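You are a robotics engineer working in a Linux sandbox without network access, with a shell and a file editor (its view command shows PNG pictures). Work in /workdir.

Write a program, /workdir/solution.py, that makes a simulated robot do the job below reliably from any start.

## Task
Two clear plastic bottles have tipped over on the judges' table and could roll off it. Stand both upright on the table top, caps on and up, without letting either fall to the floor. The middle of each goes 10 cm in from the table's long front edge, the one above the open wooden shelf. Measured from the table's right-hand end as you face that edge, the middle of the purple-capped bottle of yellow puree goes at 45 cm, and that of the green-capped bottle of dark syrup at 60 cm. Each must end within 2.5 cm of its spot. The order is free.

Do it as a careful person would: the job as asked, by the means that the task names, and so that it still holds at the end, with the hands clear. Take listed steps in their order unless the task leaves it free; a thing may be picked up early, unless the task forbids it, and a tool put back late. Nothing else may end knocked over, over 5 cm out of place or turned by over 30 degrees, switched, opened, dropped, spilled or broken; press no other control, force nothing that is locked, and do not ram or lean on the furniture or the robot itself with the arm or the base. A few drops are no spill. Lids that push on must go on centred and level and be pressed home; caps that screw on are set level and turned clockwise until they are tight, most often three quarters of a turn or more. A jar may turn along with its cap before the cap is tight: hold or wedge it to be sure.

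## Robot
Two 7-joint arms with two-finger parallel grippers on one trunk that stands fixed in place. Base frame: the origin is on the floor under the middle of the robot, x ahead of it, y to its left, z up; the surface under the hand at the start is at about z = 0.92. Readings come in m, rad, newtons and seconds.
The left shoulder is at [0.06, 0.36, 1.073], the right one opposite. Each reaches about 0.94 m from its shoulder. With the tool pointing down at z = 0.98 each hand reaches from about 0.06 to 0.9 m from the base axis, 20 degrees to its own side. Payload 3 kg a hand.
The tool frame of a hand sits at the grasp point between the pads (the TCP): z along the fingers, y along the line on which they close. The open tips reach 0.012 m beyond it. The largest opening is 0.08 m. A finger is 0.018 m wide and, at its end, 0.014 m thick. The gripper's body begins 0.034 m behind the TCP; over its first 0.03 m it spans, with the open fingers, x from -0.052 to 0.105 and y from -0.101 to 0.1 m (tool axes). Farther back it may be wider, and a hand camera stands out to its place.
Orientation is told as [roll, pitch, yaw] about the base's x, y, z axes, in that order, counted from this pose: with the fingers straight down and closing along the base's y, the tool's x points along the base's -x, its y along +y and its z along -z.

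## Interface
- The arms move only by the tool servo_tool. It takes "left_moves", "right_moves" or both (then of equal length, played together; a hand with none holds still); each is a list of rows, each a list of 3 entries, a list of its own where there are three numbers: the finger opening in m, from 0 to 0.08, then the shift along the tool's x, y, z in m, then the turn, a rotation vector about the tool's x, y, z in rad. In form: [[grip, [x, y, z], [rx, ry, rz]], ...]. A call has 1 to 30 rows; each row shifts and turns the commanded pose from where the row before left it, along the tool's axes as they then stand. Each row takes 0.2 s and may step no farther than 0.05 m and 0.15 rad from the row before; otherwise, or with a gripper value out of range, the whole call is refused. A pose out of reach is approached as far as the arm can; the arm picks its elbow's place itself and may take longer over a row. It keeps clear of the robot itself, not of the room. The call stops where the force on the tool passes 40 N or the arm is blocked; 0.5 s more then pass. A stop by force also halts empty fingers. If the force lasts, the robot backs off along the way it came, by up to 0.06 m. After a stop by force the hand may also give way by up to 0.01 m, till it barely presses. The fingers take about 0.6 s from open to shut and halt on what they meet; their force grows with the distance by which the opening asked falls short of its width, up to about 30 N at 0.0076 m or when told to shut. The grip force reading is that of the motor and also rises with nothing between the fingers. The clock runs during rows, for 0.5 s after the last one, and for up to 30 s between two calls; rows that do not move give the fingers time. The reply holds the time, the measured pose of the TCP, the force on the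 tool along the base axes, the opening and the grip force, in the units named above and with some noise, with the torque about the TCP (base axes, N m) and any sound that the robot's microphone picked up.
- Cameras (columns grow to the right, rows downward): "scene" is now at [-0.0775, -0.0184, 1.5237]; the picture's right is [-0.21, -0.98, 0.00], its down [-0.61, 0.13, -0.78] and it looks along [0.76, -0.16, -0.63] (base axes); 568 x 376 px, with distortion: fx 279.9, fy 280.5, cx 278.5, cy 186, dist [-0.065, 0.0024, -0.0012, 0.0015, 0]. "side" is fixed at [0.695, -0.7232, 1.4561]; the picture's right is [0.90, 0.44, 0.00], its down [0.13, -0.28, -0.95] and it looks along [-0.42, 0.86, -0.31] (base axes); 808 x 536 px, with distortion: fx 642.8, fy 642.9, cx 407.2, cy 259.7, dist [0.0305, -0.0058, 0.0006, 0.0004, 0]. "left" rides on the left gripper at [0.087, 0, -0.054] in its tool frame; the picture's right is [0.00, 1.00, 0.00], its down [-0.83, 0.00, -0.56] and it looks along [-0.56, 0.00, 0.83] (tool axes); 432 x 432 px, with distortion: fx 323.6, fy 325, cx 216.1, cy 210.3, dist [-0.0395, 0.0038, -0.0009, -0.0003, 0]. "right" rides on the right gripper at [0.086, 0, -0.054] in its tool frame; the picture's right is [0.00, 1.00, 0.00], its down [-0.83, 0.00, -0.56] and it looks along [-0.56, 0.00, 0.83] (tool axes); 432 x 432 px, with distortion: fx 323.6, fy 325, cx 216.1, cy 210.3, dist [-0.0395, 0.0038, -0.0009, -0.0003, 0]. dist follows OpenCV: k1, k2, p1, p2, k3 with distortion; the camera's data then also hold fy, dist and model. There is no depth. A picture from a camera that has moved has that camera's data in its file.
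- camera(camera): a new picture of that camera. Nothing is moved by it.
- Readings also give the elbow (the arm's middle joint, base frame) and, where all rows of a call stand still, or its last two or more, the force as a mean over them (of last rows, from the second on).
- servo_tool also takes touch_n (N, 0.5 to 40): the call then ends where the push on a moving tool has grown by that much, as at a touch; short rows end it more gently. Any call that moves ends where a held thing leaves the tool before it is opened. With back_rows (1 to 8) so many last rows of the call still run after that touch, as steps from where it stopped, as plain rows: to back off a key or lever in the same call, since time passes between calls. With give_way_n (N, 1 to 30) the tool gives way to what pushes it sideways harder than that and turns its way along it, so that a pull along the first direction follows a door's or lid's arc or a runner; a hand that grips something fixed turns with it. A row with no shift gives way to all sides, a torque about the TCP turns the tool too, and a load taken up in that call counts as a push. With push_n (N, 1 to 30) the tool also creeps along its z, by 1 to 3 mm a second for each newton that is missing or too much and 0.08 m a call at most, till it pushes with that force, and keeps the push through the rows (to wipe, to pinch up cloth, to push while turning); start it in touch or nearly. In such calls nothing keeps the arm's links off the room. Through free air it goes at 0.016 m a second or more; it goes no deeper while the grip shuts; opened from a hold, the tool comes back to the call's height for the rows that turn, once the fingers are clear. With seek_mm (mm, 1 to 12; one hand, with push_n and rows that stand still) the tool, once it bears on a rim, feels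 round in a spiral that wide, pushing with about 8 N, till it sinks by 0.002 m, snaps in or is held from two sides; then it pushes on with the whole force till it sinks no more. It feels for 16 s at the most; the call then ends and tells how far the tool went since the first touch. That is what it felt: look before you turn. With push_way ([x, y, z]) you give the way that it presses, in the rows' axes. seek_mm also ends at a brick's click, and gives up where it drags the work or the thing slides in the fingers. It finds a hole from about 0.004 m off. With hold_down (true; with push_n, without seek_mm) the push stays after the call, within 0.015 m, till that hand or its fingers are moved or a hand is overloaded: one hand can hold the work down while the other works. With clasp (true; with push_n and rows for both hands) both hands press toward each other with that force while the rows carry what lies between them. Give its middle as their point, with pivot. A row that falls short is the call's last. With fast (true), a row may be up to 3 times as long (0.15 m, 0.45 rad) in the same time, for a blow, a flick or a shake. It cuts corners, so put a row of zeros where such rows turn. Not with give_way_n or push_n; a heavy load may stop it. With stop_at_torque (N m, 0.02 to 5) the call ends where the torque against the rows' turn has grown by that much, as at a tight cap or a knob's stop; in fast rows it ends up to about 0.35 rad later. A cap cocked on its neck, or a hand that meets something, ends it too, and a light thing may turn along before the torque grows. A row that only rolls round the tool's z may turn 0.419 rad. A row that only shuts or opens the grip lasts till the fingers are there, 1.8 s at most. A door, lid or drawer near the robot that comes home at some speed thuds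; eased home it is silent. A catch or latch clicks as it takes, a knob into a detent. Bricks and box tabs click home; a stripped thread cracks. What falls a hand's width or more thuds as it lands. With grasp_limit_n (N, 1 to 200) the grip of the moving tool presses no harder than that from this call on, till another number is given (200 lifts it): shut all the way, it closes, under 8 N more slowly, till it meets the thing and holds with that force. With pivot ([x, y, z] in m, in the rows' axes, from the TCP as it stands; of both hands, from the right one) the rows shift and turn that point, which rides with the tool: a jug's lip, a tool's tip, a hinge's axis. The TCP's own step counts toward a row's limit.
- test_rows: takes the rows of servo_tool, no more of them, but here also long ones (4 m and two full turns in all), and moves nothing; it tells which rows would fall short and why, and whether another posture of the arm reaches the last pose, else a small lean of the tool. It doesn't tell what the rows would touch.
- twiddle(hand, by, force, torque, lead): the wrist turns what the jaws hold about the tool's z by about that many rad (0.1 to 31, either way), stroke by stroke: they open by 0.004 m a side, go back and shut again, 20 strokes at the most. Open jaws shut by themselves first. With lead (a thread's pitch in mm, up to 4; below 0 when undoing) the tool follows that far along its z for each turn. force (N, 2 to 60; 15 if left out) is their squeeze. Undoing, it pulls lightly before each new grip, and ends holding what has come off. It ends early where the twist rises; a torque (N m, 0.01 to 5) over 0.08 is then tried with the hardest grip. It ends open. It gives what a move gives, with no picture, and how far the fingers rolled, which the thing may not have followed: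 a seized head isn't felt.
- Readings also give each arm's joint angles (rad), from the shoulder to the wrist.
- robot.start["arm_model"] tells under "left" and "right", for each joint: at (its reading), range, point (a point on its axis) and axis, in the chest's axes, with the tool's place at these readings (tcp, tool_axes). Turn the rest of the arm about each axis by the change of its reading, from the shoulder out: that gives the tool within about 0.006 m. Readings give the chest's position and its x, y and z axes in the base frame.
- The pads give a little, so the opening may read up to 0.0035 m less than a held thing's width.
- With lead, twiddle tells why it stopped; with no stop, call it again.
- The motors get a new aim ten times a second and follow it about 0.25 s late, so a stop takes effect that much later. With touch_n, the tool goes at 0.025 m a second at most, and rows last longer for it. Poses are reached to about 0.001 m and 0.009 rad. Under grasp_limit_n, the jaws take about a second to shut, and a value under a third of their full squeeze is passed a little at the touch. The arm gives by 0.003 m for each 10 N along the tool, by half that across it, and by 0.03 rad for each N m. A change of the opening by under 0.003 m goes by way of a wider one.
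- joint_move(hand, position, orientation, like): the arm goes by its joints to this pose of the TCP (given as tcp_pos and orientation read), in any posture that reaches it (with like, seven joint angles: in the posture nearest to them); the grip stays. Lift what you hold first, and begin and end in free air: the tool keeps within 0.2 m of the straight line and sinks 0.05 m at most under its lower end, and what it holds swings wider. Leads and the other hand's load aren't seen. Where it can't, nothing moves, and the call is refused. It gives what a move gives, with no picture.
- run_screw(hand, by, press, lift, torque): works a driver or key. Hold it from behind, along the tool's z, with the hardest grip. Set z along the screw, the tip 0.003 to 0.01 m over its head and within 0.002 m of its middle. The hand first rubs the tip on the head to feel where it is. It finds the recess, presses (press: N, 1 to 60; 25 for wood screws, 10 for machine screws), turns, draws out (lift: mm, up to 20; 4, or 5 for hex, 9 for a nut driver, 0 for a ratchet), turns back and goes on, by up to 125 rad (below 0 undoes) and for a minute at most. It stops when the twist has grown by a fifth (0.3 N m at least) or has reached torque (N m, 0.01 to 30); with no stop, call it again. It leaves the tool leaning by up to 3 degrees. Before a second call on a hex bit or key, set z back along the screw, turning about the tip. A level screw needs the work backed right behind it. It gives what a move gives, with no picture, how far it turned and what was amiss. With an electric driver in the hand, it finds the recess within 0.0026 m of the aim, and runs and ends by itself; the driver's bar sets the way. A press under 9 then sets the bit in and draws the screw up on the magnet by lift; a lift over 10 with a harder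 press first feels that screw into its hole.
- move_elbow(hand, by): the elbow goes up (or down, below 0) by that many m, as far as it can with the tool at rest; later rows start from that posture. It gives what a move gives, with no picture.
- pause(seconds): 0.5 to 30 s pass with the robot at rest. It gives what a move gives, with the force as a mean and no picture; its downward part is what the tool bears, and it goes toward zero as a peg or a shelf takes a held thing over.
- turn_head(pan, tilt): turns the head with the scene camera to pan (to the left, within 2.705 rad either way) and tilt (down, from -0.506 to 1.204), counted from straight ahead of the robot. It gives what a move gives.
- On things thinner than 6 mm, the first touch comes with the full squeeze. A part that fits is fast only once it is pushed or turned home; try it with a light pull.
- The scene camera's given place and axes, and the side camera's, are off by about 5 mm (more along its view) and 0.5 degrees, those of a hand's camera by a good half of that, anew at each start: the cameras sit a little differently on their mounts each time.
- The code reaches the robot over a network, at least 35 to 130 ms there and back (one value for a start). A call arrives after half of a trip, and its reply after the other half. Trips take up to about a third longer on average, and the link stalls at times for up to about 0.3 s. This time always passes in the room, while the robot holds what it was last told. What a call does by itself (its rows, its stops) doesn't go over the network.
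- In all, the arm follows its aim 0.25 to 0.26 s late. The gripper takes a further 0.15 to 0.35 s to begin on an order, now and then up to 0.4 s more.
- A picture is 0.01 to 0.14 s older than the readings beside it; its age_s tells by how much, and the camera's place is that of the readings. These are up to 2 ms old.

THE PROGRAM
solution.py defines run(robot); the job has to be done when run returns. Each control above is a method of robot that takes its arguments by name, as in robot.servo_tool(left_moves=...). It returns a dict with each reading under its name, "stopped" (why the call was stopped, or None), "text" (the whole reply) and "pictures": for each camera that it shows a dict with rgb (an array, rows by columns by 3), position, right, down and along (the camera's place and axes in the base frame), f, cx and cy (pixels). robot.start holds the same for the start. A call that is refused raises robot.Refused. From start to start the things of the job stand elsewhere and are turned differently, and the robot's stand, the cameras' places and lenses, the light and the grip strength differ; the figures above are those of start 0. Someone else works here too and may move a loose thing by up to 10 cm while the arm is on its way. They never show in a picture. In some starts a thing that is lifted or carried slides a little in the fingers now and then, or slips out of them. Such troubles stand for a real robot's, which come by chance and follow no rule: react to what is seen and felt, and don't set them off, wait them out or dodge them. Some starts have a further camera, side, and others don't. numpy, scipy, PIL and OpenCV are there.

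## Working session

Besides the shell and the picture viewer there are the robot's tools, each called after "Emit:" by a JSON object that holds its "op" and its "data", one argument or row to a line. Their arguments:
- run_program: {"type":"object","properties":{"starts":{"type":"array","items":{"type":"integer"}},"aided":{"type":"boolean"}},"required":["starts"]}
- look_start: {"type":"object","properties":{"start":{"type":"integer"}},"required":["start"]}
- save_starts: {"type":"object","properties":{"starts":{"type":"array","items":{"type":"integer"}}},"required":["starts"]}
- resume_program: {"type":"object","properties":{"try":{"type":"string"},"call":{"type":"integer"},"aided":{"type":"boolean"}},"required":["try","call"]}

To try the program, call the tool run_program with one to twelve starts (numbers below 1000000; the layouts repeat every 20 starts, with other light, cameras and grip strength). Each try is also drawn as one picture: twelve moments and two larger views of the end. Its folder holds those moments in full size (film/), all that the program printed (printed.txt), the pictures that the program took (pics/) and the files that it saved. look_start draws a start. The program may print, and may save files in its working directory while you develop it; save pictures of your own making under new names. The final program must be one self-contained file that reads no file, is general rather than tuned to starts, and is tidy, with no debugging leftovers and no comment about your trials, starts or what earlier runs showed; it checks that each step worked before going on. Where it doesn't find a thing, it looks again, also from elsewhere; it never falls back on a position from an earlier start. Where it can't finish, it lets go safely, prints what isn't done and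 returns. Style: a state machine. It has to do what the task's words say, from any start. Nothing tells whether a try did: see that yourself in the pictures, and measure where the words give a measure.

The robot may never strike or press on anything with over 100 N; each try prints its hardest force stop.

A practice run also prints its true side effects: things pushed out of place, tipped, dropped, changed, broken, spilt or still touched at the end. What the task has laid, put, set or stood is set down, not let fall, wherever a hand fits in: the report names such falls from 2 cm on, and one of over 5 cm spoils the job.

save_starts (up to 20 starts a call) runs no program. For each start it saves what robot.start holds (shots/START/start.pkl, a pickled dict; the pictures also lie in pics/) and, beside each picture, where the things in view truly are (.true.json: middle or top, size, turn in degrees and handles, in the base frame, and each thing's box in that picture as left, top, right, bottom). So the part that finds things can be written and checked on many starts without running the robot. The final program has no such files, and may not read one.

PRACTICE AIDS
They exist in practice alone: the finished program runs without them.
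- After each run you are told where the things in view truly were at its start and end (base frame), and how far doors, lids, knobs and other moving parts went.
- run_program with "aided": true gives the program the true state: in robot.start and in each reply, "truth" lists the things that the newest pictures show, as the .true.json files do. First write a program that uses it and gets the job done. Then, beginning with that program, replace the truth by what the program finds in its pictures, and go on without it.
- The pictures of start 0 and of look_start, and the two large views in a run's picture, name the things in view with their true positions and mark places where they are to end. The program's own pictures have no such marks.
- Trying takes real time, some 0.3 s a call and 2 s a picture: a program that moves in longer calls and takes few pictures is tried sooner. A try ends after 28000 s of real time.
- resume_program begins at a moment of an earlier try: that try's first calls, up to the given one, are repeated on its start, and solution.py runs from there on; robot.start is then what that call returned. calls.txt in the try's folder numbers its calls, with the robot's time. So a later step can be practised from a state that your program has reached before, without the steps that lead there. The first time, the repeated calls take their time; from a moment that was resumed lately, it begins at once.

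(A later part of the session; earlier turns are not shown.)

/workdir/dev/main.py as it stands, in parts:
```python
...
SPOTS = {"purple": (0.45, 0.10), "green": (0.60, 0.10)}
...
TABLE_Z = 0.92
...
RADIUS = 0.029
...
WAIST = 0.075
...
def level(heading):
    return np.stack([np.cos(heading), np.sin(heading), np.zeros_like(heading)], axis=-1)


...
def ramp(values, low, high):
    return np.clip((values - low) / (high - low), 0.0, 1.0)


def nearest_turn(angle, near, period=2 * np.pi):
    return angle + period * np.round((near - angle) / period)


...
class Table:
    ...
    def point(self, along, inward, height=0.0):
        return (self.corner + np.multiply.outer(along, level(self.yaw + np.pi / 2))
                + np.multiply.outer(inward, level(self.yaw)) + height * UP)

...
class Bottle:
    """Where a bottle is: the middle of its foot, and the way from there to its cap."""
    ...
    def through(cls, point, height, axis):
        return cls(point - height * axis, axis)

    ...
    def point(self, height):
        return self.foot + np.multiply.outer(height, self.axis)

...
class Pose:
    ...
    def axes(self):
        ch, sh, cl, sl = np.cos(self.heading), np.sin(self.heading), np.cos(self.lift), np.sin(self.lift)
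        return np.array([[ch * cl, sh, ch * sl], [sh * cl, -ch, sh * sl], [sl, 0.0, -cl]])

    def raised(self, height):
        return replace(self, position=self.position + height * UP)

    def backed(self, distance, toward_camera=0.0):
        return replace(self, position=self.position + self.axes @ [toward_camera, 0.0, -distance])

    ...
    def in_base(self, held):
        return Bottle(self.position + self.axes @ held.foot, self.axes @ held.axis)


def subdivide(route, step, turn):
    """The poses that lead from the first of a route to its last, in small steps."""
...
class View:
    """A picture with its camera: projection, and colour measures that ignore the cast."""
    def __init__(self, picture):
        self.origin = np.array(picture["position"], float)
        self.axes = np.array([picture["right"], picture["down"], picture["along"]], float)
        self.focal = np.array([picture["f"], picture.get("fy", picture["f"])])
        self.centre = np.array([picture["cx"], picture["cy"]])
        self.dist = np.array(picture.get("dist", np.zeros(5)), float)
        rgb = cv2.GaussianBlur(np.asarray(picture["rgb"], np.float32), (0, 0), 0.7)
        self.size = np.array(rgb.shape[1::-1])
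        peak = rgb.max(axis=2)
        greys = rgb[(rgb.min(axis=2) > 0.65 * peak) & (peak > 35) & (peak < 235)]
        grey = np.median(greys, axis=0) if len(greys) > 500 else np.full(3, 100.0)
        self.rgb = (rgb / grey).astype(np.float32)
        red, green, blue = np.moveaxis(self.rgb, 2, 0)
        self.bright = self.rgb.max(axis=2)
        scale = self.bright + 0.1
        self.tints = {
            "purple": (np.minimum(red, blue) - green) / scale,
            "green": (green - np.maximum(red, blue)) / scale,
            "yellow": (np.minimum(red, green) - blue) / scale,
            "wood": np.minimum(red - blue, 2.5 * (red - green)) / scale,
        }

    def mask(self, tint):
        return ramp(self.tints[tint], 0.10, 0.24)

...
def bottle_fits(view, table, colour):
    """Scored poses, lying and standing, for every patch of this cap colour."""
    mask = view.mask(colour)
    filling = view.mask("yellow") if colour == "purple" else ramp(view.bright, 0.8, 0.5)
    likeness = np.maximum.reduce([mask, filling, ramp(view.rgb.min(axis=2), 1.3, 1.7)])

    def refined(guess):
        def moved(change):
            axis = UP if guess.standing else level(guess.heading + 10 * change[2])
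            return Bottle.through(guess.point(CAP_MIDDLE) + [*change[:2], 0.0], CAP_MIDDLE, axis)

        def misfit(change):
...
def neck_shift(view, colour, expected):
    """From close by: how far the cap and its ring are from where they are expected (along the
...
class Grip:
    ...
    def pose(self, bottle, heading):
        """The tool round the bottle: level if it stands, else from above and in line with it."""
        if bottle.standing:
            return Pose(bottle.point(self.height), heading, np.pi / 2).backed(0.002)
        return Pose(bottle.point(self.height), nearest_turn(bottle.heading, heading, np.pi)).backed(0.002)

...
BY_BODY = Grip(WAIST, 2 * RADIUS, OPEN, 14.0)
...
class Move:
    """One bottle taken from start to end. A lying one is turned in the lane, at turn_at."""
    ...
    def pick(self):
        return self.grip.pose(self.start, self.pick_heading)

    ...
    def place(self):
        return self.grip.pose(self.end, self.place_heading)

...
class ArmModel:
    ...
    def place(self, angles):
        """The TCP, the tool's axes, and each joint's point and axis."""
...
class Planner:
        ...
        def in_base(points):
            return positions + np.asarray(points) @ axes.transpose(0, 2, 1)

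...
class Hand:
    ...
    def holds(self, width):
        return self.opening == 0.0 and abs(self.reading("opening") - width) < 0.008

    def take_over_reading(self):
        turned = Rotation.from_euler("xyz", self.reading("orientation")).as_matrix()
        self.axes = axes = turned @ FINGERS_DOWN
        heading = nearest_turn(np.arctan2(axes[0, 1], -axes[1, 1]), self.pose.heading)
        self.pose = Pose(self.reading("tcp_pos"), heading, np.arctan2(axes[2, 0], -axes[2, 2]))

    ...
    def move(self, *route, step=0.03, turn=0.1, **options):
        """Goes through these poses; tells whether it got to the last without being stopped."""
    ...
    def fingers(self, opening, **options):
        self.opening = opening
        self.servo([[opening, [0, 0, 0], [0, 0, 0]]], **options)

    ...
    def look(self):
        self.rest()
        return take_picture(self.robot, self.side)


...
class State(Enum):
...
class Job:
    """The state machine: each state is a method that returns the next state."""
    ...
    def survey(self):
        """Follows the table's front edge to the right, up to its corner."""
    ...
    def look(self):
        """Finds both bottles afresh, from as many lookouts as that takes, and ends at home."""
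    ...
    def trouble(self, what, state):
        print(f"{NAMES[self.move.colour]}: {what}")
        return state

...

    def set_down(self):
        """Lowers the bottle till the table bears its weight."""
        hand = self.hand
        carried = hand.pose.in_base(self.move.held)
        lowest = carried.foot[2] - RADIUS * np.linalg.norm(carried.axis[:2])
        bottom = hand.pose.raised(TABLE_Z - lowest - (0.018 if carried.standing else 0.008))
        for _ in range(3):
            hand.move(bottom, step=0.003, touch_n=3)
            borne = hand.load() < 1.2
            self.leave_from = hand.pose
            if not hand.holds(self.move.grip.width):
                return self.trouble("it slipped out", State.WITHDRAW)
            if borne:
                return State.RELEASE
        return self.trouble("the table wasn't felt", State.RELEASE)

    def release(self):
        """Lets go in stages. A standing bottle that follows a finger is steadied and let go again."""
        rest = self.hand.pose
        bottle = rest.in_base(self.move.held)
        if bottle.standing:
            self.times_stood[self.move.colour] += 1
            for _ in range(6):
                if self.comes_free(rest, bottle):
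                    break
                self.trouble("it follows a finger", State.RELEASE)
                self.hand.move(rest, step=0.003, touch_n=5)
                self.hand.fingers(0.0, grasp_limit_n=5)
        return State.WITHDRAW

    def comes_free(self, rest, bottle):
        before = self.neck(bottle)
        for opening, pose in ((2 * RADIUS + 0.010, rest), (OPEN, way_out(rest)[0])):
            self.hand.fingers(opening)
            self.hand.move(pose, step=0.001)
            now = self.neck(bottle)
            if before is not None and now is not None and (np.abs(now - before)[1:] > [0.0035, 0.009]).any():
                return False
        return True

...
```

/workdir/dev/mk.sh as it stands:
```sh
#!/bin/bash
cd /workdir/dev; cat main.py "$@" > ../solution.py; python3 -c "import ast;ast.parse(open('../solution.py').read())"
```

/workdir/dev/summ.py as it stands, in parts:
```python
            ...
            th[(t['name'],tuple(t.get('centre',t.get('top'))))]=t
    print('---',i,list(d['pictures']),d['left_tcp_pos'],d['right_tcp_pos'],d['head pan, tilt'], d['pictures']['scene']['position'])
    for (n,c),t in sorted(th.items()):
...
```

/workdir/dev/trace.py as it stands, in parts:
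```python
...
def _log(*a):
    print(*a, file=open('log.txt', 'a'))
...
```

```bash
cd /workdir; cat runs/012_start52/log.txt | cut -c1-220; echo; grep -n -E "load|stop|plan ->|end \[" runs/012_start41/log.txt runs/012_start53/log.txt | cut -c1-220
```

```text
0.0 survey -> LOOK cpu 0.7 [0.377 0.161 1.447] [180.   0.] op 0.0802 elbow [0.039 0.345 1.397] q [ 0.26 -0.3   0.2   1.37  0.07  2.07  0.49]
    Table(corner=array([ 0.209, -0.603,  0.92 ]), yaw=np.float64(0.0018510397425332407), end_seen=True)
      fits purple [(0.8, 'L')]
      fits green [(0.79, 'L'), (0.27, 'U')]
17.2 look -> PLAN cpu 1.1 [0.208 0.017 1.33 ] [180.   0.] op 0.0802 elbow [-0.017  0.407  1.388] q [ 0.79 -0.52  0.25  1.9   0.12  1.75  1.03]
    {'purple': (array([0.363, 0.053, 0.949]), np.float64(-179.2)), 'green': (array([0.389, 0.202, 0.949]), np.float64(-172.6))}
17.2 plan -> APPROACH cpu 0.8 [0.208 0.017 1.33 ] [180.   0.] op 0.0802 elbow [-0.017  0.407  1.388] q [ 0.79 -0.52  0.25  1.9   0.12  1.75  1.03]
    purple end Bottle(foot=array([ 0.308, -0.153,  0.92 ]), axis=array([0., 0., 1.])) [181. 254.] 0.51 0.075 gap 0.028
      fits purple [(0.81, 'L')]
      fits green []
      neck [7.5 0.  9. ]
      neck [ 1.5 -1.8  1.5]
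31.5 approach -> GRASP cpu 1.3 [0.375 0.054 0.951] [180.  -0.] op 0.0802 elbow [0.084 0.328 1.397] q [ 0.66 -0.13  0.11  2.57  0.02  0.7   0.76]
      neck [ 2.6 -0.5 -2.8]
35.4 grasp -> CARRY cpu 0.2 [0.375 0.053 0.951] [180.  -0.] op 0.0561 elbow [0.084 0.328 1.397] q [ 0.66 -0.13  0.11  2.57  0.02  0.7   0.76]
      neck [0. 0. 6.]
40.3 carry -> SET_DOWN cpu 0.2 [ 0.328 -0.092  0.966] [180.  -0.] op 0.0561 elbow [0.118 0.273 1.382] q [ 0.77  0.07  0.26  2.27 -0.03  0.8   1.06]
      stop stopped in row 7 (left hand): the force on the tool changed by as much as was asked; the commanded pose now lies on the row's line, as far along as the tool got [] [-0.7 -0.7 -2.8] [ 0.328 -0.091  0.951]
      load 2.65
      stop stopped in row 2 (left hand): the force on the tool changed by as much as was asked; the commanded pose now lies on the row's line, as far along as the tool got [] [ 0.  -0.9 -2.8] [ 0.328 -0.092  0.951]
      load 2.51
      stop stopped in row 2 (left hand): the force on the tool changed by as much as was asked; the commanded pose now lies on the row's line, as far along as the tool got [] [-1.  -0.3 -2.8] [ 0.328 -0.092  0.95 ]
      load 2.76
47.7 set_down -> RELEASE cpu 0.0 [ 0.328 -0.092  0.951] [180.  -0.] op 0.0561 elbow [0.126 0.268 1.38 ] q [ 0.77  0.1   0.26  2.28 -0.05  0.76  1.07]
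47.7 release -> WITHDRAW cpu 0.0 [ 0.328 -0.092  0.951] [180.  -0.] op 0.0561 elbow [0.126 0.268 1.38 ] q [ 0.77  0.1   0.26  2.28 -0.05  0.76  1.07]
57.6 withdraw -> LOOK cpu 0.0 [ 0.287 -0.092  1.2  ] [180.  -0.] op 0.0799 elbow [0.057 0.329 1.398] q [ 0.78 -0.19  0.3   1.94  0.05  1.38  1.06]
      fits purple [(0.8, 'L')]
      fits green [(0.79, 'L'), (0.27, 'U')]
63.0 look -> PLAN cpu 0.8 [0.207 0.017 1.33 ] [180.   0.] op 0.0799 elbow [-0.013  0.413  1.388] q [ 0.82 -0.52  0.23  1.9   0.12  1.75  1.04]
    {'purple': (array([ 0.316, -0.092,  0.949]), np.float64(-179.6)), 'green': (array([0.389, 0.202, 0.949]), np.float64(-172.5))}
63.0 plan -> APPROACH cpu 0.8 [0.207 0.017 1.33 ] [180.   0.] op 0.0799 elbow [-0.013  0.413  1.388] q [ 0.82 -0.52  0.23  1.9   0.12  1.75  1.04]
    purple end Bottle(foot=array([ 0.308, -0.153,  0.92 ]), axis=array([0., 0., 1.])) [180. 254.] 0.45 0.075 gap 0.040
      fits purple [(0.82, 'L')]
      fits green []
      neck [0.6 0.  6. ]
      neck [-1.  0.  4.]
77.4 approach -> GRASP cpu 1.1 [ 0.328 -0.091  0.951] [180.   0.] op 0.0799 elbow [0.123 0.268 1.379] q [ 0.73  0.1   0.31  2.28 -0.04  0.76  1.07]
      neck [-1.  1.  4.]
81.3 grasp -> CARRY cpu 0.3 [ 0.328 -0.09   0.952] [180.   0.] op 0.0557 elbow [0.124 0.271 1.378] q [ 0.73  0.1   0.31  2.29 -0.04  0.76  1.07]
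      neck [ 1.  -0.5  4. ]
      fits purple [(0.48, 'L')]
      fits green [(0.71, 'L'), (0.37, 'U')]
      neck [-1.  -1.5  4. ]
      fits purple [(0.61, 'U'), (0.53, 'L')]
      fits green [(0.71, 'L'), (0.37, 'U')]
      neck [-0.5  0.5  5. ]
      fits purple [(0.6, 'U'), (0.52, 'L')]
      fits green [(0.71, 'L'), (0.37, 'U')]
100.5 carry -> SET_DOWN cpu 4.7 [ 0.308 -0.15   1.011] [254.  90.] op 0.0557 elbow [0.159 0.273 1.373] q [0.5  0.16 0.35 2.43 2.04 1.24 0.46]
      stop stopped in row 8 (left hand): the force on the tool changed by as much as was asked; the commanded pose now lies on the row's line, as far along as the tool got [] [ 0.2  0.2 -0.4] [ 0.308 -0.151  0.996]
      load 0.31
105.5 set_down -> RELEASE cpu 0.0 [ 0.308 -0.151  0.996] [254.  90.] op 0.0557 elbow [0.171 0.27  1.367] q [0.5  0.2  0.35 2.43 2.04 1.24 0.42]
      neck [-0.5  1.   5. ]
      neck [-0.7  0.   6. ]
      neck [-0.3 -0.3  6. ]
115.0 release -> WITHDRAW cpu 0.8 [ 0.312 -0.137  0.995] [254.  90.] op 0.0799 elbow [0.169 0.274 1.369] q [0.48 0.19 0.33 2.45 2.02 1.27 0.43]
124.1 withdraw -> LOOK cpu 0.0 [ 0.327 -0.084  1.2  ] [224.  30.] op 0.0799 elbow [0.059 0.324 1.398] q [ 0.36 -0.2   0.44  1.99  0.62  1.37  1.42]
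      fits purple [(0.76, 'U'), (0.52, 'L')]
      fits green [(0.79, 'L'), (0.27, 'U')]
131.1 look -> PLAN cpu 1.3 [0.208 0.017 1.33 ] [180.  -0.] op 0.0799 elbow [-0.017  0.408  1.387] q [ 0.78 -0.52  0.26  1.9   0.13  1.75  1.02]
    {'purple': (array([ 0.308, -0.154,  1.004]), 'up'), 'green': (array([0.389, 0.201, 0.949]), np.float64(-172.7))}
131.1 plan -> APPROACH cpu 1.9 [0.208 0.017 1.33 ] [180.  -0.] op 0.0799 elbow [-0.017  0.408  1.387] q [ 0.78 -0.52  0.26  1.9   0.13  1.75  1.02]
    green end Bottle(foot=array([ 0.308, -0.003,  0.92 ]), axis=array([0., 0., 1.])) [187. 254.] 0.66 0.075 gap 0.074
      fits purple []
      fits green [(0.76, 'L')]
      neck [0.8 0.1 6.8]
      neck [0.5 0.  7. ]
146.9 approach -> GRASP cpu 1.3 [0.398 0.197 0.95 ] [186.   0.] op 0.0799 elbow [0.051 0.387 1.395] q [ 0.62 -0.33 -0.18  2.77 -0.09  0.7   0.61]
      neck [ 0.2 -0.5  5.3]
150.8 grasp -> CARRY cpu 0.3 [0.399 0.197 0.95 ] [185.   0.] op 0.056 elbow [0.052 0.384 1.397] q [ 0.62 -0.32 -0.19  2.76 -0.09  0.7   0.6 ]
      neck [1.5 2.5 6. ]
      fits purple [(0.61, 'U'), (0.54, 'L')]
      fits green [(0.51, 'L'), (0.41, 'U')]
      neck [1.7 0.3 5.3]
      fits purple [(0.62, 'U'), (0.55, 'L')]
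      fits green [(0.61, 'U'), (0.44, 'L'), (0.34, 'L')]
      neck [-0.2  0.8  6. ]
      fits purple [(0.62, 'U'), (0.54, 'L')]
      fits green [(0.65, 'U'), (0.53, 'L'), (0.33, 'L')]
173.0 carry -> SET_DOWN cpu 4.9 [ 0.308 -0.     1.011] [254.  90.] op 0.0557 elbow [0.118 0.34  1.394] q [ 0.94 -0.08 -0.42  2.74  1.77  1.44  0.46]
      stop stopped in row 7 (left hand): the force on the tool changed by as much as was asked; the commanded pose now lies on the row's line, as far along as the tool got [] [ 0.  -0.5 -2.7] [0.309 0.001 0.996]
      load 2.32
      stop stopped in row 2 (left hand): the force on the tool changed by as much as was asked; the commanded pose now lies on the row's line, as far along as the tool got [] [ 0.8 -0.1 -2.3] [0.308 0.    0.996]
      load 3.22
      stop stopped in row 2 (left hand): the force on the tool changed by as much as was asked; the commanded pose now lies on the row's line, as far along as the tool got [] [-0.2  0.5 -0.8] [0.308 0.    0.996]
      load 0.58
182.0 set_down -> RELEASE cpu 0.0 [0.308 0.    0.996] [254.  90.] op 0.0557 elbow [0.126 0.326 1.391] q [ 0.93 -0.02 -0.42  2.74  1.78  1.47  0.42]
      neck [-0.3  0.3  5.3]
      neck [0.  0.5 6. ]
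      neck [0.  0.5 6. ]
192.1 release -> WITHDRAW cpu 0.8 [0.312 0.013 0.996] [254.  90.] op 0.0799 elbow [0.127 0.331 1.39 ] q [ 0.9  -0.03 -0.44  2.74  1.74  1.48  0.42]
201.0 withdraw -> LOOK cpu 0.0 [0.327 0.068 1.2  ] [224.  30.] op 0.0799 elbow [0.006 0.417 1.392] q [ 0.7  -0.49 -0.09  2.27  0.47  1.47  1.31]
      fits purple [(0.75, 'U'), (0.51, 'L')]
      fits green [(0.74, 'U'), (0.49, 'L')]
207.6 look -> PLAN cpu 1.4 [0.208 0.017 1.33 ] [180.  -0.] op 0.0799 elbow [-0.002  0.416  1.389] q [ 0.91 -0.51  0.17  1.9   0.08  1.75  1.08]
    {'purple': (array([ 0.308, -0.155,  1.004]), 'up'), 'green': (array([ 0.307, -0.001,  1.004]), 'up')}
207.6 plan -> FINISH cpu 0.0 [0.208 0.017 1.33 ] [180.  -0.] op 0.0799 elbow [-0.002  0.416  1.389] q [ 0.91 -0.51  0.17  1.9   0.08  1.75  1.08]
207.6 finish -> None cpu 0.0 [0.208 0.017 1.33 ] [180.  -0.] op 0.0799 elbow [-0.002  0.416  1.389] q [ 0.91 -0.51  0.17  1.9   0.08  1.75  1.08]

runs/012_start41/log.txt:7:17.2 plan -> APPROACH cpu 0.7 [ 0.206 -0.082  1.33 ] [180.   0.] op 0.08 elbow [0.031 0.334 1.395] q [ 0.66 -0.26  0.48  1.65  0.12  1.72  1.15]
runs/012_start41/log.txt:26:      stop stopped in row 8 (left hand): the force on the tool changed by as much as was asked; the commanded pose now lies on the row's line, as far along as the tool got [] [-0.1 -0.1 -1.2] 
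runs/012_start41/log.txt:27:      load 0.41
runs/012_start41/log.txt:38:90.6 plan -> APPROACH cpu 2.0 [ 0.206 -0.083  1.33 ] [180.   0.] op 0.0799 elbow [0.027 0.336 1.395] q [ 0.64 -0.26  0.5   1.65  0.13  1.73  1.14]
runs/012_start41/log.txt:57:      stop stopped in row 8 (left hand): the force on the tool changed by as much as was asked; the commanded pose now lies on the row's line, as far along as the tool got [] [ 0.1 -0.3 -1.4] 
runs/012_start41/log.txt:58:      load 1.1
runs/012_start41/log.txt:69:168.6 plan -> FINISH cpu 0.0 [ 0.206 -0.082  1.329] [180.  -0.] op 0.0796 elbow [0.029 0.337 1.397] q [ 0.68 -0.26  0.46  1.66  0.12  1.72  1.15]
runs/012_start53/log.txt:7:18.3 plan -> APPROACH cpu 1.0 [0.209 0.018 1.33 ] [180.   0.] op 0.08 elbow [-0.013  0.408  1.388] q [ 0.8  -0.52  0.24  1.9   0.12  1.75  1.03]
runs/012_start53/log.txt:26:      stop stopped in row 7 (left hand): the force on the tool changed by as much as was asked; the commanded pose now lies on the row's line, as far along as the tool got [] [ 0.3  0.5 -1.7] 
runs/012_start53/log.txt:27:      load 0.47
runs/012_start53/log.txt:38:90.0 plan -> APPROACH cpu 1.7 [0.209 0.018 1.33 ] [180.  -0.] op 0.0795 elbow [-0.016  0.408  1.384] q [ 0.8  -0.52  0.24  1.9   0.12  1.75  1.03]
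runs/012_start53/log.txt:57:      stop stopped in row 7 (left hand): the force on the tool changed by as much as was asked; the commanded pose now lies on the row's line, as far along as the tool got [] [-0.1  0.1 -1.2] 
runs/012_start53/log.txt:58:      load 0.08
runs/012_start53/log.txt:69:164.6 plan -> FINISH cpu 0.0 [0.209 0.018 1.33 ] [180.  -0.] op 0.08 elbow [-0.002  0.416  1.389] q [ 0.91 -0.51  0.16  1.9   0.08  1.75  1.07]
```

View /workdir/runs/012_start52/film.png

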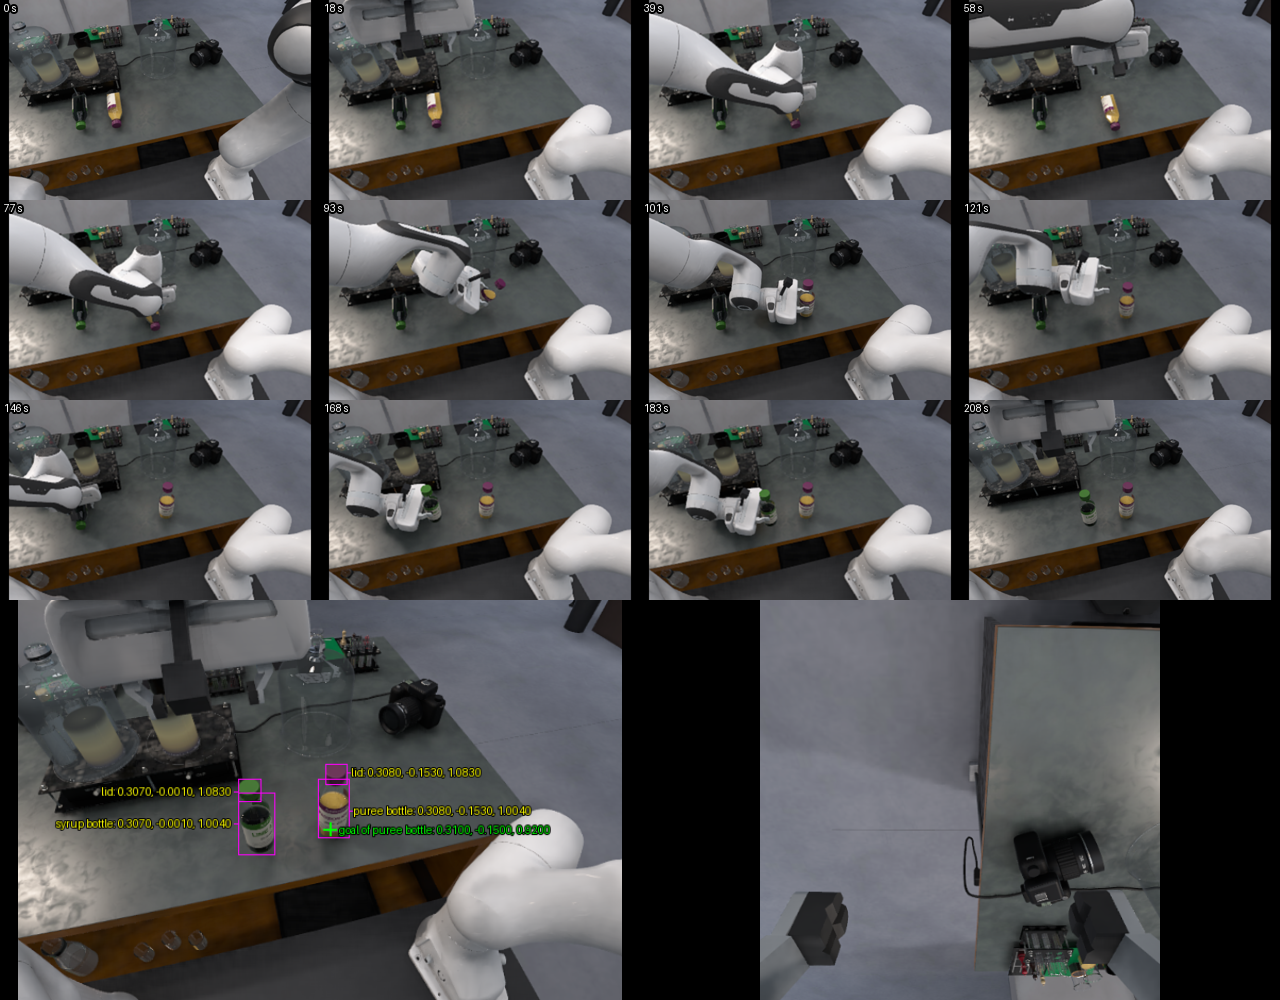

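```bash
cd /workdir; ls runs/012_start52/pics | head -60; sed -n 1,45p runs/012_start52/calls.txt | cut -c1-150; cat dev/sm.py
```

```text
000_left.json
000_left.png
000_right.json
000_right.png
000_scene.json
000_scene.png
000_side.json
000_side.png
003_right.json
003_right.png
007_right.json
007_right.png
012_left.json
012_left.png
019_left.json
019_left.png
023_left.json
023_left.png
027_left.json
027_left.png
030_left.json
030_left.png
034_left.json
034_left.png
051_left.json
051_left.png
058_left.json
058_left.png
062_left.json
062_left.png
066_left.json
066_left.png
069_left.json
069_left.png
073_left.json
073_left.png
074_scene.json
074_scene.png
079_left.json
079_left.png
080_scene.json
080_scene.png
083_left.json
083_left.png
084_scene.json
084_scene.png
089_left.json
089_left.png
092_left.json
092_left.png
097_left.json
097_left.png
107_left.json
107_left.png
114_left.json
114_left.png
117_left.json
117_left.png
121_left.json
121_left.png
1 3.0 s servo_tool
2 4.0 s pause
3 4.1 s camera
4 7.2 s servo_tool
5 8.3 s pause
6 8.3 s camera
7 10.4 s servo_tool
8 12.8 s servo_tool
9 13.8 s pause
10 13.9 s camera
11 15.7 s servo_tool
12 17.2 s joint_move
13 18.0 s test_rows
14 20.9 s servo_tool
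15 22.0 s pause
16 22.1 s camera
17 26.2 s servo_tool
18 27.2 s pause
19 27.3 s camera
20 30.5 s servo_tool
21 31.5 s pause
22 31.6 s camera
23 34.4 s servo_tool
24 35.4 s pause
25 35.5 s camera
26 39.2 s servo_tool
27 40.3 s pause
28 40.3 s camera
29 42.5 s servo_tool
30 43.5 s pause
31 44.5 s servo_tool
32 45.6 s pause
33 46.6 s servo_tool
34 47.7 s pause
35 48.8 s servo_tool
36 52.2 s servo_tool
37 54.7 s servo_tool
38 56.1 s servo_tool
39 57.6 s servo_tool
40 59.6 s servo_tool
41 60.7 s pause
42 60.7 s camera
43 62.2 s servo_tool
44 63.0 s joint_move
45 64.0 s test_rows
import pickle,sys,cv2,glob,numpy as np,os
def mont(ims,cols,out):
    h=max(i.shape[0] for i in ims); w=max(i.shape[1] for i in ims)
    ims=[np.pad(i,((0,h-i.shape[0]),(0,w-i.shape[1]),(0,0))) for i in ims]
    while len(ims)%cols: ims.append(ims[0]*0)
    cv2.imwrite(out,np.vstack([np.hstack(ims[k:k+cols]) for k in range(0,len(ims),cols)]))
if __name__=='__main__':
    ims=[]
    for f in sys.argv[2:]:
        if f.endswith('.png'): im=cv2.imread(f)
        else: im=list(pickle.load(open(f,'rb'))['pictures'].values())[0]['rgb'][:,:,::-1].copy()
        cv2.putText(im,os.path.basename(f)[:-4],(5,im.shape[0]-8),0,0.5,(0,255,255),1); ims.append(im)
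    mont(ims,int(sys.argv[1]),'/workdir/dev/m.png')
```

```bash
cd /workdir; p=runs/012_start52/pics; python3 dev/sm.py 3 $p/023_left.png $p/027_left.png $p/030_left.png $p/034_left.png $p/066_left.png $p/069_left.png
```

```text
(no output)
```

View /workdir/dev/m.png

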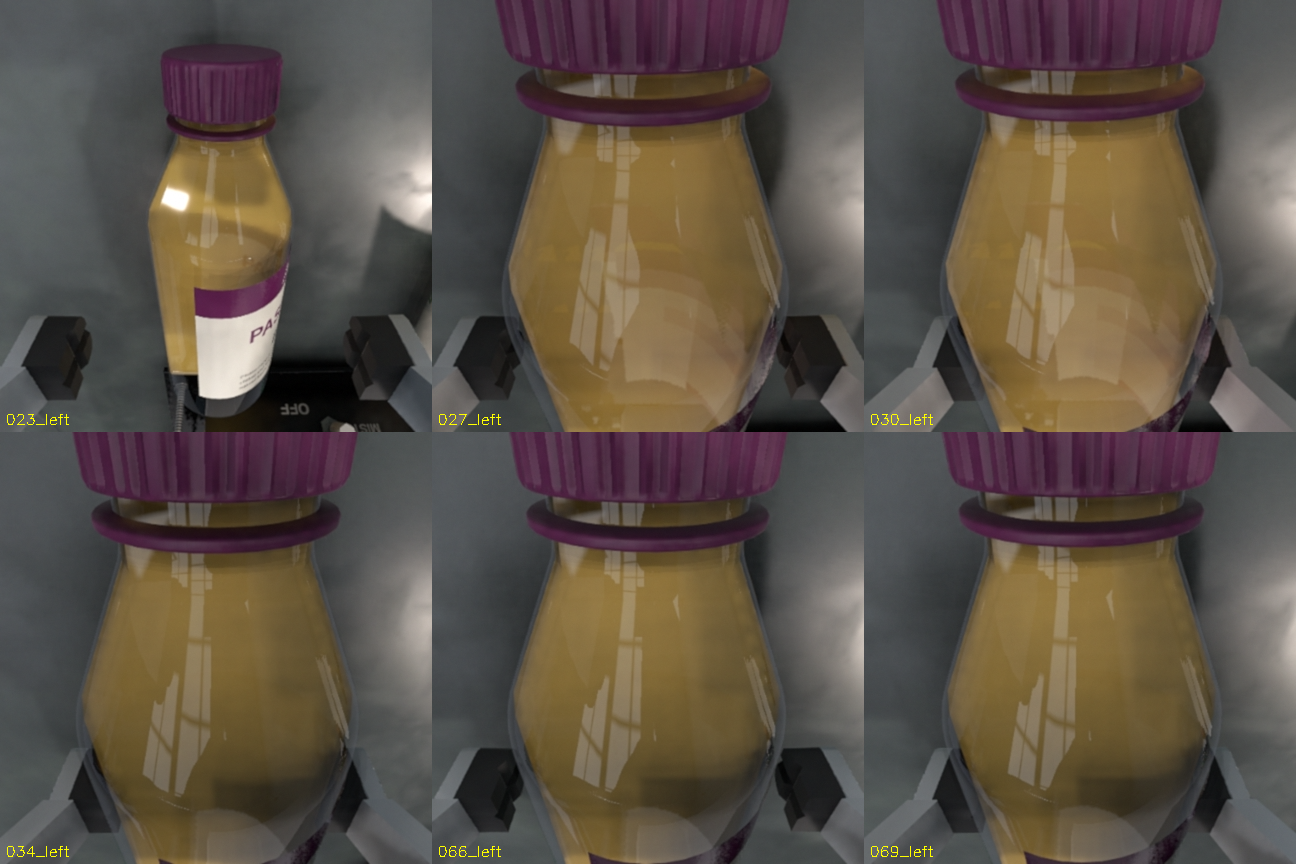

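```bash
cd /workdir; cat runs/012_start52/pics/030_left.json; ls runs; cat > dev/t12.py <<'EOF'
import sys,glob,json,cv2,numpy as np
sys.path.insert(0,'/workdir/dev')
import main as M
from main import *
def load(f):
    d=json.load(open(f[:-4]+'.json')); d['rgb']=cv2.imread(f)[:,:,::-1]; return d
def expected(v):
    r,d,a=v.axes
    R=np.array([[0,1,0],[-0.83,0,-0.56],[-0.56,0,0.83]]); R=R/np.linalg.norm(R,axis=1,keepdims=True)
    T=v.axes.T@R   # tool axes as columns
    p=v.origin-T@np.array([0.087,0,-0.054])
    return Bottle(p+T@np.array([-WAIST,0,0.002]),T[:,0])
if __name__=='__main__':
  out=[]
  for f in sys.argv[1:]:
    v=View(load(f)); red,green,blue=np.moveaxis(v.rgb,2,0); s=v.bright+0.1
    a=v.mask('purple'); b=ramp(((red+blue)/2-green)/s,0.06,0.16)
    im=cv2.imread(f)[:160]
    out.append(np.vstack([im]+[cv2.cvtColor((x[:160]*255).astype(np.uint8),cv2.COLOR_GRAY2BGR) for x in (a,b)]))
  cv2.imwrite('/workdir/dev/m.png',np.hstack(out))
EOF
p=runs/012_start52/pics; python3 dev/t12.py $p/027_left.png $p/030_left.png $p/034_left.png
```

```text
{"position": [0.2881, 0.0534, 1.0044], "right": [-0.0043, 1.0, -0.0014], "down": [0.8257, 0.0043, 0.5641], "along": [0.5641, 0.0012, -0.8257], "f": 323.6, "cx": 216.1, "cy": 210.3, "fy": 325.0, "dist": [-0.0395, 0.0038, -0.0009, -0.0003, 0], "model": "radial", "age_s": 0.101}002_start0
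003_start0
004_start1
004_start2
004_start3
004_start4
004_start5
004_start6
004_start7
004_start8
005_start6
006_start6
007_start6
008_start10
008_start11
008_start12
008_start13
008_start14
008_start15
008_start16
008_start17
008_start18
008_start19
008_start9
009_start6
010_start20
010_start21
010_start22
010_start23
011_start25
011_start26
011_start27
011_start31
011_start32
011_start40
012_start41
012_start52
012_start53
```

View /workdir/dev/m.png

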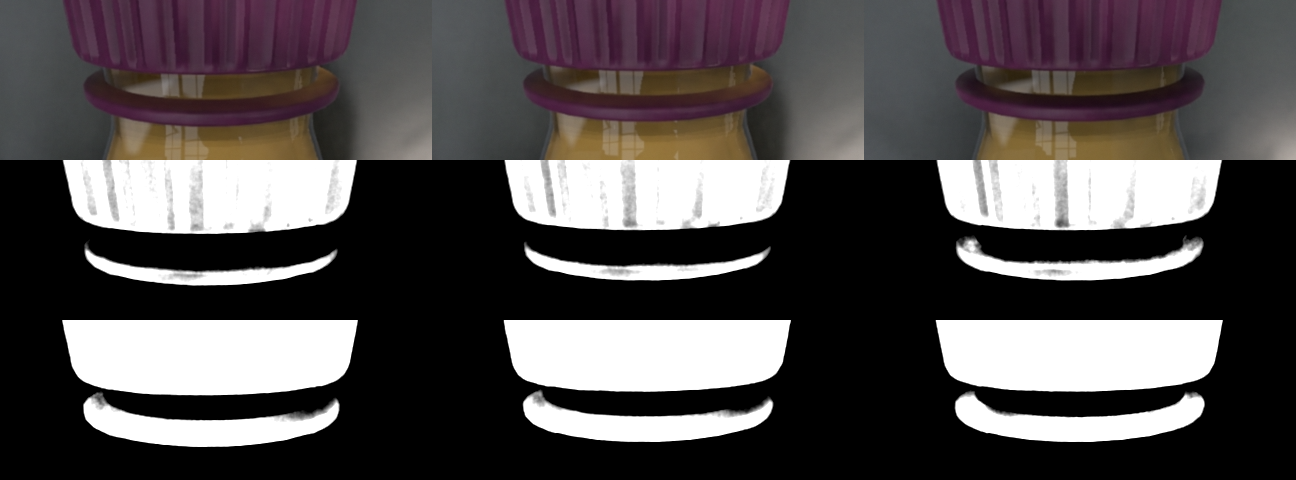

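```bash
cd /workdir; cat > dev/t13.py <<'EOF'
import sys,glob,json,cv2,numpy as np
sys.path.insert(0,'/workdir/dev')
import main as M
from main import *
from t12 import load,expected
from multiprocessing import Pool
np.set_printoptions(precision=1,suppress=True,linewidth=200)
def one(f):
    v=View(load(f)); 
    n={c:(v.mask(c)[:120]>0.5).sum() for c in SPOTS}
    c=max(n,key=n.get)
    if n[c]<9000: return None
    e=expected(v)
    a=neck_shift(v,c,e)
    red,green,blue=np.moveaxis(v.rgb,2,0); s=v.bright+0.1
    m=ramp(((red+blue)/2-green)/s,0.06,0.16) if c=='purple' else v.mask(c)
    v.mask=lambda t:m
    b=neck_shift(v,c,e)
    return f,c,a,b
if __name__=='__main__':
    fs=sorted(f for r in ('010','011','012') for f in glob.glob(f'/workdir/runs/{r}_*/pics/*_left.png'))
    with Pool(8) as p: res=[r for r in p.map(one,fs) if r]
    import pickle; pickle.dump([(f,c) for f,c,a,b in res],open('/workdir/dev/close.pkl','wb'))
    from itertools import groupby
    for (run,c),g in groupby(res,key=lambda r:(r[0].split('/')[3],r[1])):
        g=list(g)
        print(run,c[0],'old',np.array([np.nan if r[2] is None else r[2][2]*1e3 for r in g]), 'new' ,np.array([np.nan if r[3] is None else r[3][2]*1e3 for r in g]) if c=='purple' else '')
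EOF
nproc; python3 dev/t13.py
```

```text
2
010_start20 p old [  2.    0.    0.   -1.   -1.   -1.   -0.7 -13.5] new [  1.7   0.5   0.4   0.4   0.4   0.4   1.  -12.5]
010_start20 g old [  2.    0.4  -0.5   0.    0.    0.    3.2 -10.3   nan   3.    2.    2.    2.    4.7  -8.7   nan   nan   nan   nan   nan   nan   nan   nan   nan   nan] new 
010_start21 p old [-1.  -3.  -3.  -2.7 -5.  -3.  -2. ] new [-1.  -2.4 -2.4 -1.6 -1.6 -1.6 -0.3]
010_start21 g old [  0.5  -0.7  -1.   -0.7  -1.5  -1.   -2.  -14.5] new 
010_start22 p old [  0.   -0.7  -1.   -0.7  -0.7   0.   -0.7 -14. ] new [  1.7   0.7   0.7   0.8   0.8   0.4   0.4 -13.5]
010_start22 g old [  0.7  -0.7  -1.    0.7   1.    0.7  -2.  -15. ] new 
010_start23 p old [ -4.  -5.  -4.  -6.  -6.  -6.  -5. -16.] new [ -3.3  -4.3  -4.3  -4.7  -4.7  -4.8  -3.7 -16. ]
010_start23 g old [ -3.   -4.4  -4.8  -5.   -5.   -4.7  -4.  -16. ] new 
011_start25 p old [ -1.6  -2.3  -2.   -5.   -5.   -5.   -5.  -16. ] new [ -0.9  -1.7  -2.   -2.   -1.7  -1.6  -2.7 -15. ]
011_start25 g old [ -2.   -3.3  -3.3  -4.   -4.   -3.   -4.  -15. ] new 
011_start26 p old [  2.   4.   4.   4.   4.   4.   4. -11.] new [  5.3   4.7   3.7   4.    3.7   4.3   4.8 -10.9]
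011_start26 g old [ 7.   5.3  5.   5.   5.   5.   5.3 -8. ] new 
011_start27 p old [ -4.   -4.   -4.   -4.   -4.7  -5.   -3.  -16. ] new [ -2.   -2.   -3.   -2.8  -3.2  -2.8  -2.4 -15.6]
011_start27 g old [ -2.4  -2.8  -3.3  -2.   -4.   -5.   -2.  -15. ] new 
011_start31 p old [ -4.  -4.  -4.  -5.  -5.  -5.  -5. -16.] new [ -3.   -4.   -3.6  -3.   -3.6  -3.6  -3.6 -15.6]
011_start31 g old [ -1.1  -2.3  -2.8  -1.   -1.2  -1.   -3.3 -15. ] new 
011_start32 p old [-2.  -4.  -3.3  0.   0.  -3.  -4.7] new [-1.5 -2.  -1.5  0.   0.  -1.  -3.5]
011_start32 g old [ -1.   -1.2  -2.3  -2.   -2.   -2.   -2.  -14. ] new 
011_start40 p old [  0.   -1.   -2.   -4.   -4.   -4.   -3.  -14.7] new [  0.   -1.3  -1.3  -1.3  -1.2  -1.3   0.  -14. ]
011_start40 g old [  0.    0.   -0.5   0.    0.    0.    0.  -14.4] new 
012_start41 p old [  0.  -2.  -4.  -4.  -5.  -4.  -2. -14.] new [ -1.2  -2.   -2.3  -2.4  -2.4  -2.4   0.  -14.2]
012_start41 g old [-1.2 -2.  -2.4 -1.  -0.8 -2.  -3. ] new 
012_start52 p old [-3.1  0.   6.   3.   6.   6.   4.   4.   4.   6.  -8. ] new [ 7.3  7.   6.   4.7  5.   4.8  5.   5.   5.   6.3 -8. ]
012_start52 g old [ 6.8  5.6  6.   6.   6.   6.   6.  -7.6] new 
012_start53 p old [ -5.3  -6.   -6.   -6.4  -6.8  -5.   -8.  -15.3] new [ -4.   -5.1  -5.1  -5.6  -5.3  -5.3  -4.8 -16. ]
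012_start53 g old [-3.  -3.7 -3.6 -3.3 -3.3 -3.  -4. ] new 
```

```bash
cd /workdir/dev; python3 - <<'EOF'
s=open('main.py').read()
s=s.replace('''            "purple": (np.minimum(red, blue) - green) / scale,
''','''            "purple": (np.minimum(red, blue) - green) / scale,
            "purplish": (0.7 * (red + blue) - 1.4 * green) / scale + 0.015,
''')
s=s.replace('''    mask = view.mask(colour)
    hits, misses''','''    mask = view.mask("purplish" if colour == "purple" else colour)  # the ring mirrors the puree
    hits, misses''')
old=s[s.index("    def set_down(self):"):s.index("    def comes_free")]
new='''    def set_down(self):
        """Lowers the bottle till the table bears it, or is touched twice at the same height."""
        hand = self.hand
        carried = hand.pose.in_base(self.move.held)
        lowest = carried.foot[2] - RADIUS * np.linalg.norm(carried.axis[:2])
        bottom = hand.pose.raised(TABLE_Z - lowest - (0.018 if carried.standing else 0.008))
        last_touch = np.inf
        for _ in range(4):
            touched = not hand.move(bottom, step=0.003, touch_n=3)
            borne = hand.load() < 1.2
            self.leave_from = hand.pose
            if not hand.holds(self.move.grip.width):
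                return self.trouble("it slipped out", State.WITHDRAW)
            if borne or (touched and last_touch - hand.pose.position[2] < 0.002):
                return State.RELEASE
            last_touch = hand.pose.position[2] if touched else np.inf
        return self.trouble("the table wasn't felt", State.RELEASE)

    def release(self):
        """Lets go in stages. A standing bottle that follows a finger is steadied and let go again."""
        rest = self.hand.pose
        bottle = rest.in_base(self.move.held)
        if not bottle.standing:
            return State.WITHDRAW
        self.times_stood[self.move.colour] += 1
        for _ in range(6):
            if self.comes_free(rest, bottle):
                return State.WITHDRAW
            self.hand.move(rest, step=0.003, touch_n=5)
            self.hand.fingers(0.0, grasp_limit_n=5)
        return self.trouble("it keeps following a finger", State.WITHDRAW)

'''
s=s.replace(old,new)
open('main.py','w').write(s)
EOF
cat >> trace.py <<'EOF'
_free = Job.comes_free
def _free2(self, *a):
    r = _free(self, *a)
    if not r: print('   (dev) clings')
    return r
Job.comes_free = _free2
EOF
grep -n "purplish" main.py
```

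```text
187:            "purplish": (0.7 * (red + blue) - 1.4 * green) / scale + 0.015,
365:    mask = view.mask("purplish" if colour == "purple" else colour)  # the ring mirrors the puree
```

```bash
cd /workdir/dev; cat > harness.py <<'EOF'


# ---- dev harness
import os as _os, json as _json
def _steps(job, state, until):
    while state is not None and state is not until:
        state = getattr(job, state.name.lower())()
    return state
def _lay(job, colour, along, inward, heading, turn_at=None):
    job.look(); t = job.table; st = job.bottles[colour]
    end = Bottle.through(t.point(along, inward, RADIUS), WAIST, level(t.yaw + np.radians(heading)))
    mv = Move(t, colour, st, end, BY_BODY, nearest_turn(st.heading, np.pi), t.yaw + np.radians(heading), turn_at or along)
    if turn_at is None:
        mv.legs = lambda: [[mv.pick.raised(0.01), mv.place.raised(0.01)]]
    job.move = mv
    _steps(job, State.APPROACH, State.LOOK)
    _log('=== laid', colour, along, inward, heading)
def _drop(job, when):
    """open the fingers once when(pose, colour) holds during a carry"""
    hand = job.hand; move = hand.move; done = []
    def move2(*route, step=0.03, turn=0.1, **o):
        if not done and step == 0.012:
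            poses = list(subdivide([hand.pose, *route], step, turn))
            for k, p in enumerate(poses):
                if when(p, job.move.colour, k):
                    done.append(1); move(*poses[:k + 1], step=1, turn=1)
                    job.robot.servo_tool(left_moves=[[0.08, [0, 0, 0], [0, 0, 0]]] * 6)
                    hand.opening = 0.08
                    if p.lift < 0.3 or p.lift > 1.4: move(p.backed(0.05), step=0.01)
                    hand.fingers(0.0); hand.take_over_reading()
                    _log('=== dropped at', p)
                    return False
        return move(*route, step=step, turn=turn, **o)
    hand.move = move2
def _misplace(job, colour, spot):
    real = SPOTS[colour]; SPOTS[colour] = spot
    w = job.withdraw
    def w2():
        if job.times_stood[colour]: SPOTS[colour] = real
        return w()
    job.withdraw = w2
def _late_misplace(job, colour, spot):
    real = SPOTS[colour]; SPOTS[colour] = spot
    w = job.withdraw
    def w2():
        if all(job.times_stood.values()): SPOTS[colour] = real
        return w()
    job.withdraw = w2
def run(robot):
    global BY_BODY
    key = str(round(robot.start['left_tcp_pos'][0], 4)) + '_' + str(round(robot.start['left_tcp_pos'][2], 4))
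    job = Job(robot); job.survey()
    todo = SCEN.get(key)
    print('scenario', key, todo)
    exec(todo or '', globals(), {'job': job})
    _steps(job, State.LOOK, None)
EOF
cat > scen.py <<'EOF'
import sys,pickle
S={}
for a in sys.argv[1:]:
    n,code=a.split(':',1)
    d=pickle.load(open(f'/workdir/shots/{n}/start.pkl','rb'))
    S[str(round(d['left_tcp_pos'][0],4))+'_'+str(round(d['left_tcp_pos'][2],4))]=code
open('/workdir/dev/_scen.py','w').write('SCEN = '+repr(S)+'\n')
EOF
python3 scen.py "0:_drop(job, lambda p,c,k: c=='purple' and k==8)" "1:_drop(job, lambda p,c,k: c=='purple' and p.lift>0.6)" "2:_drop(job, lambda p,c,k: c=='green' and p.lift>1.1)" "3:_misplace(job,'purple',(0.50,0.16))" "4:_late_misplace(job,'purple',(0.38,0.06))" "5:_lay(job,'purple',0.55,0.14,230,0.55)"; ./mk.sh trace.py harness.py _scen.py; ls ../shots
```

```text
0
1
10
11
12
13
14
15
16
17
18
19
2
3
4
5
6
7
8
9
```

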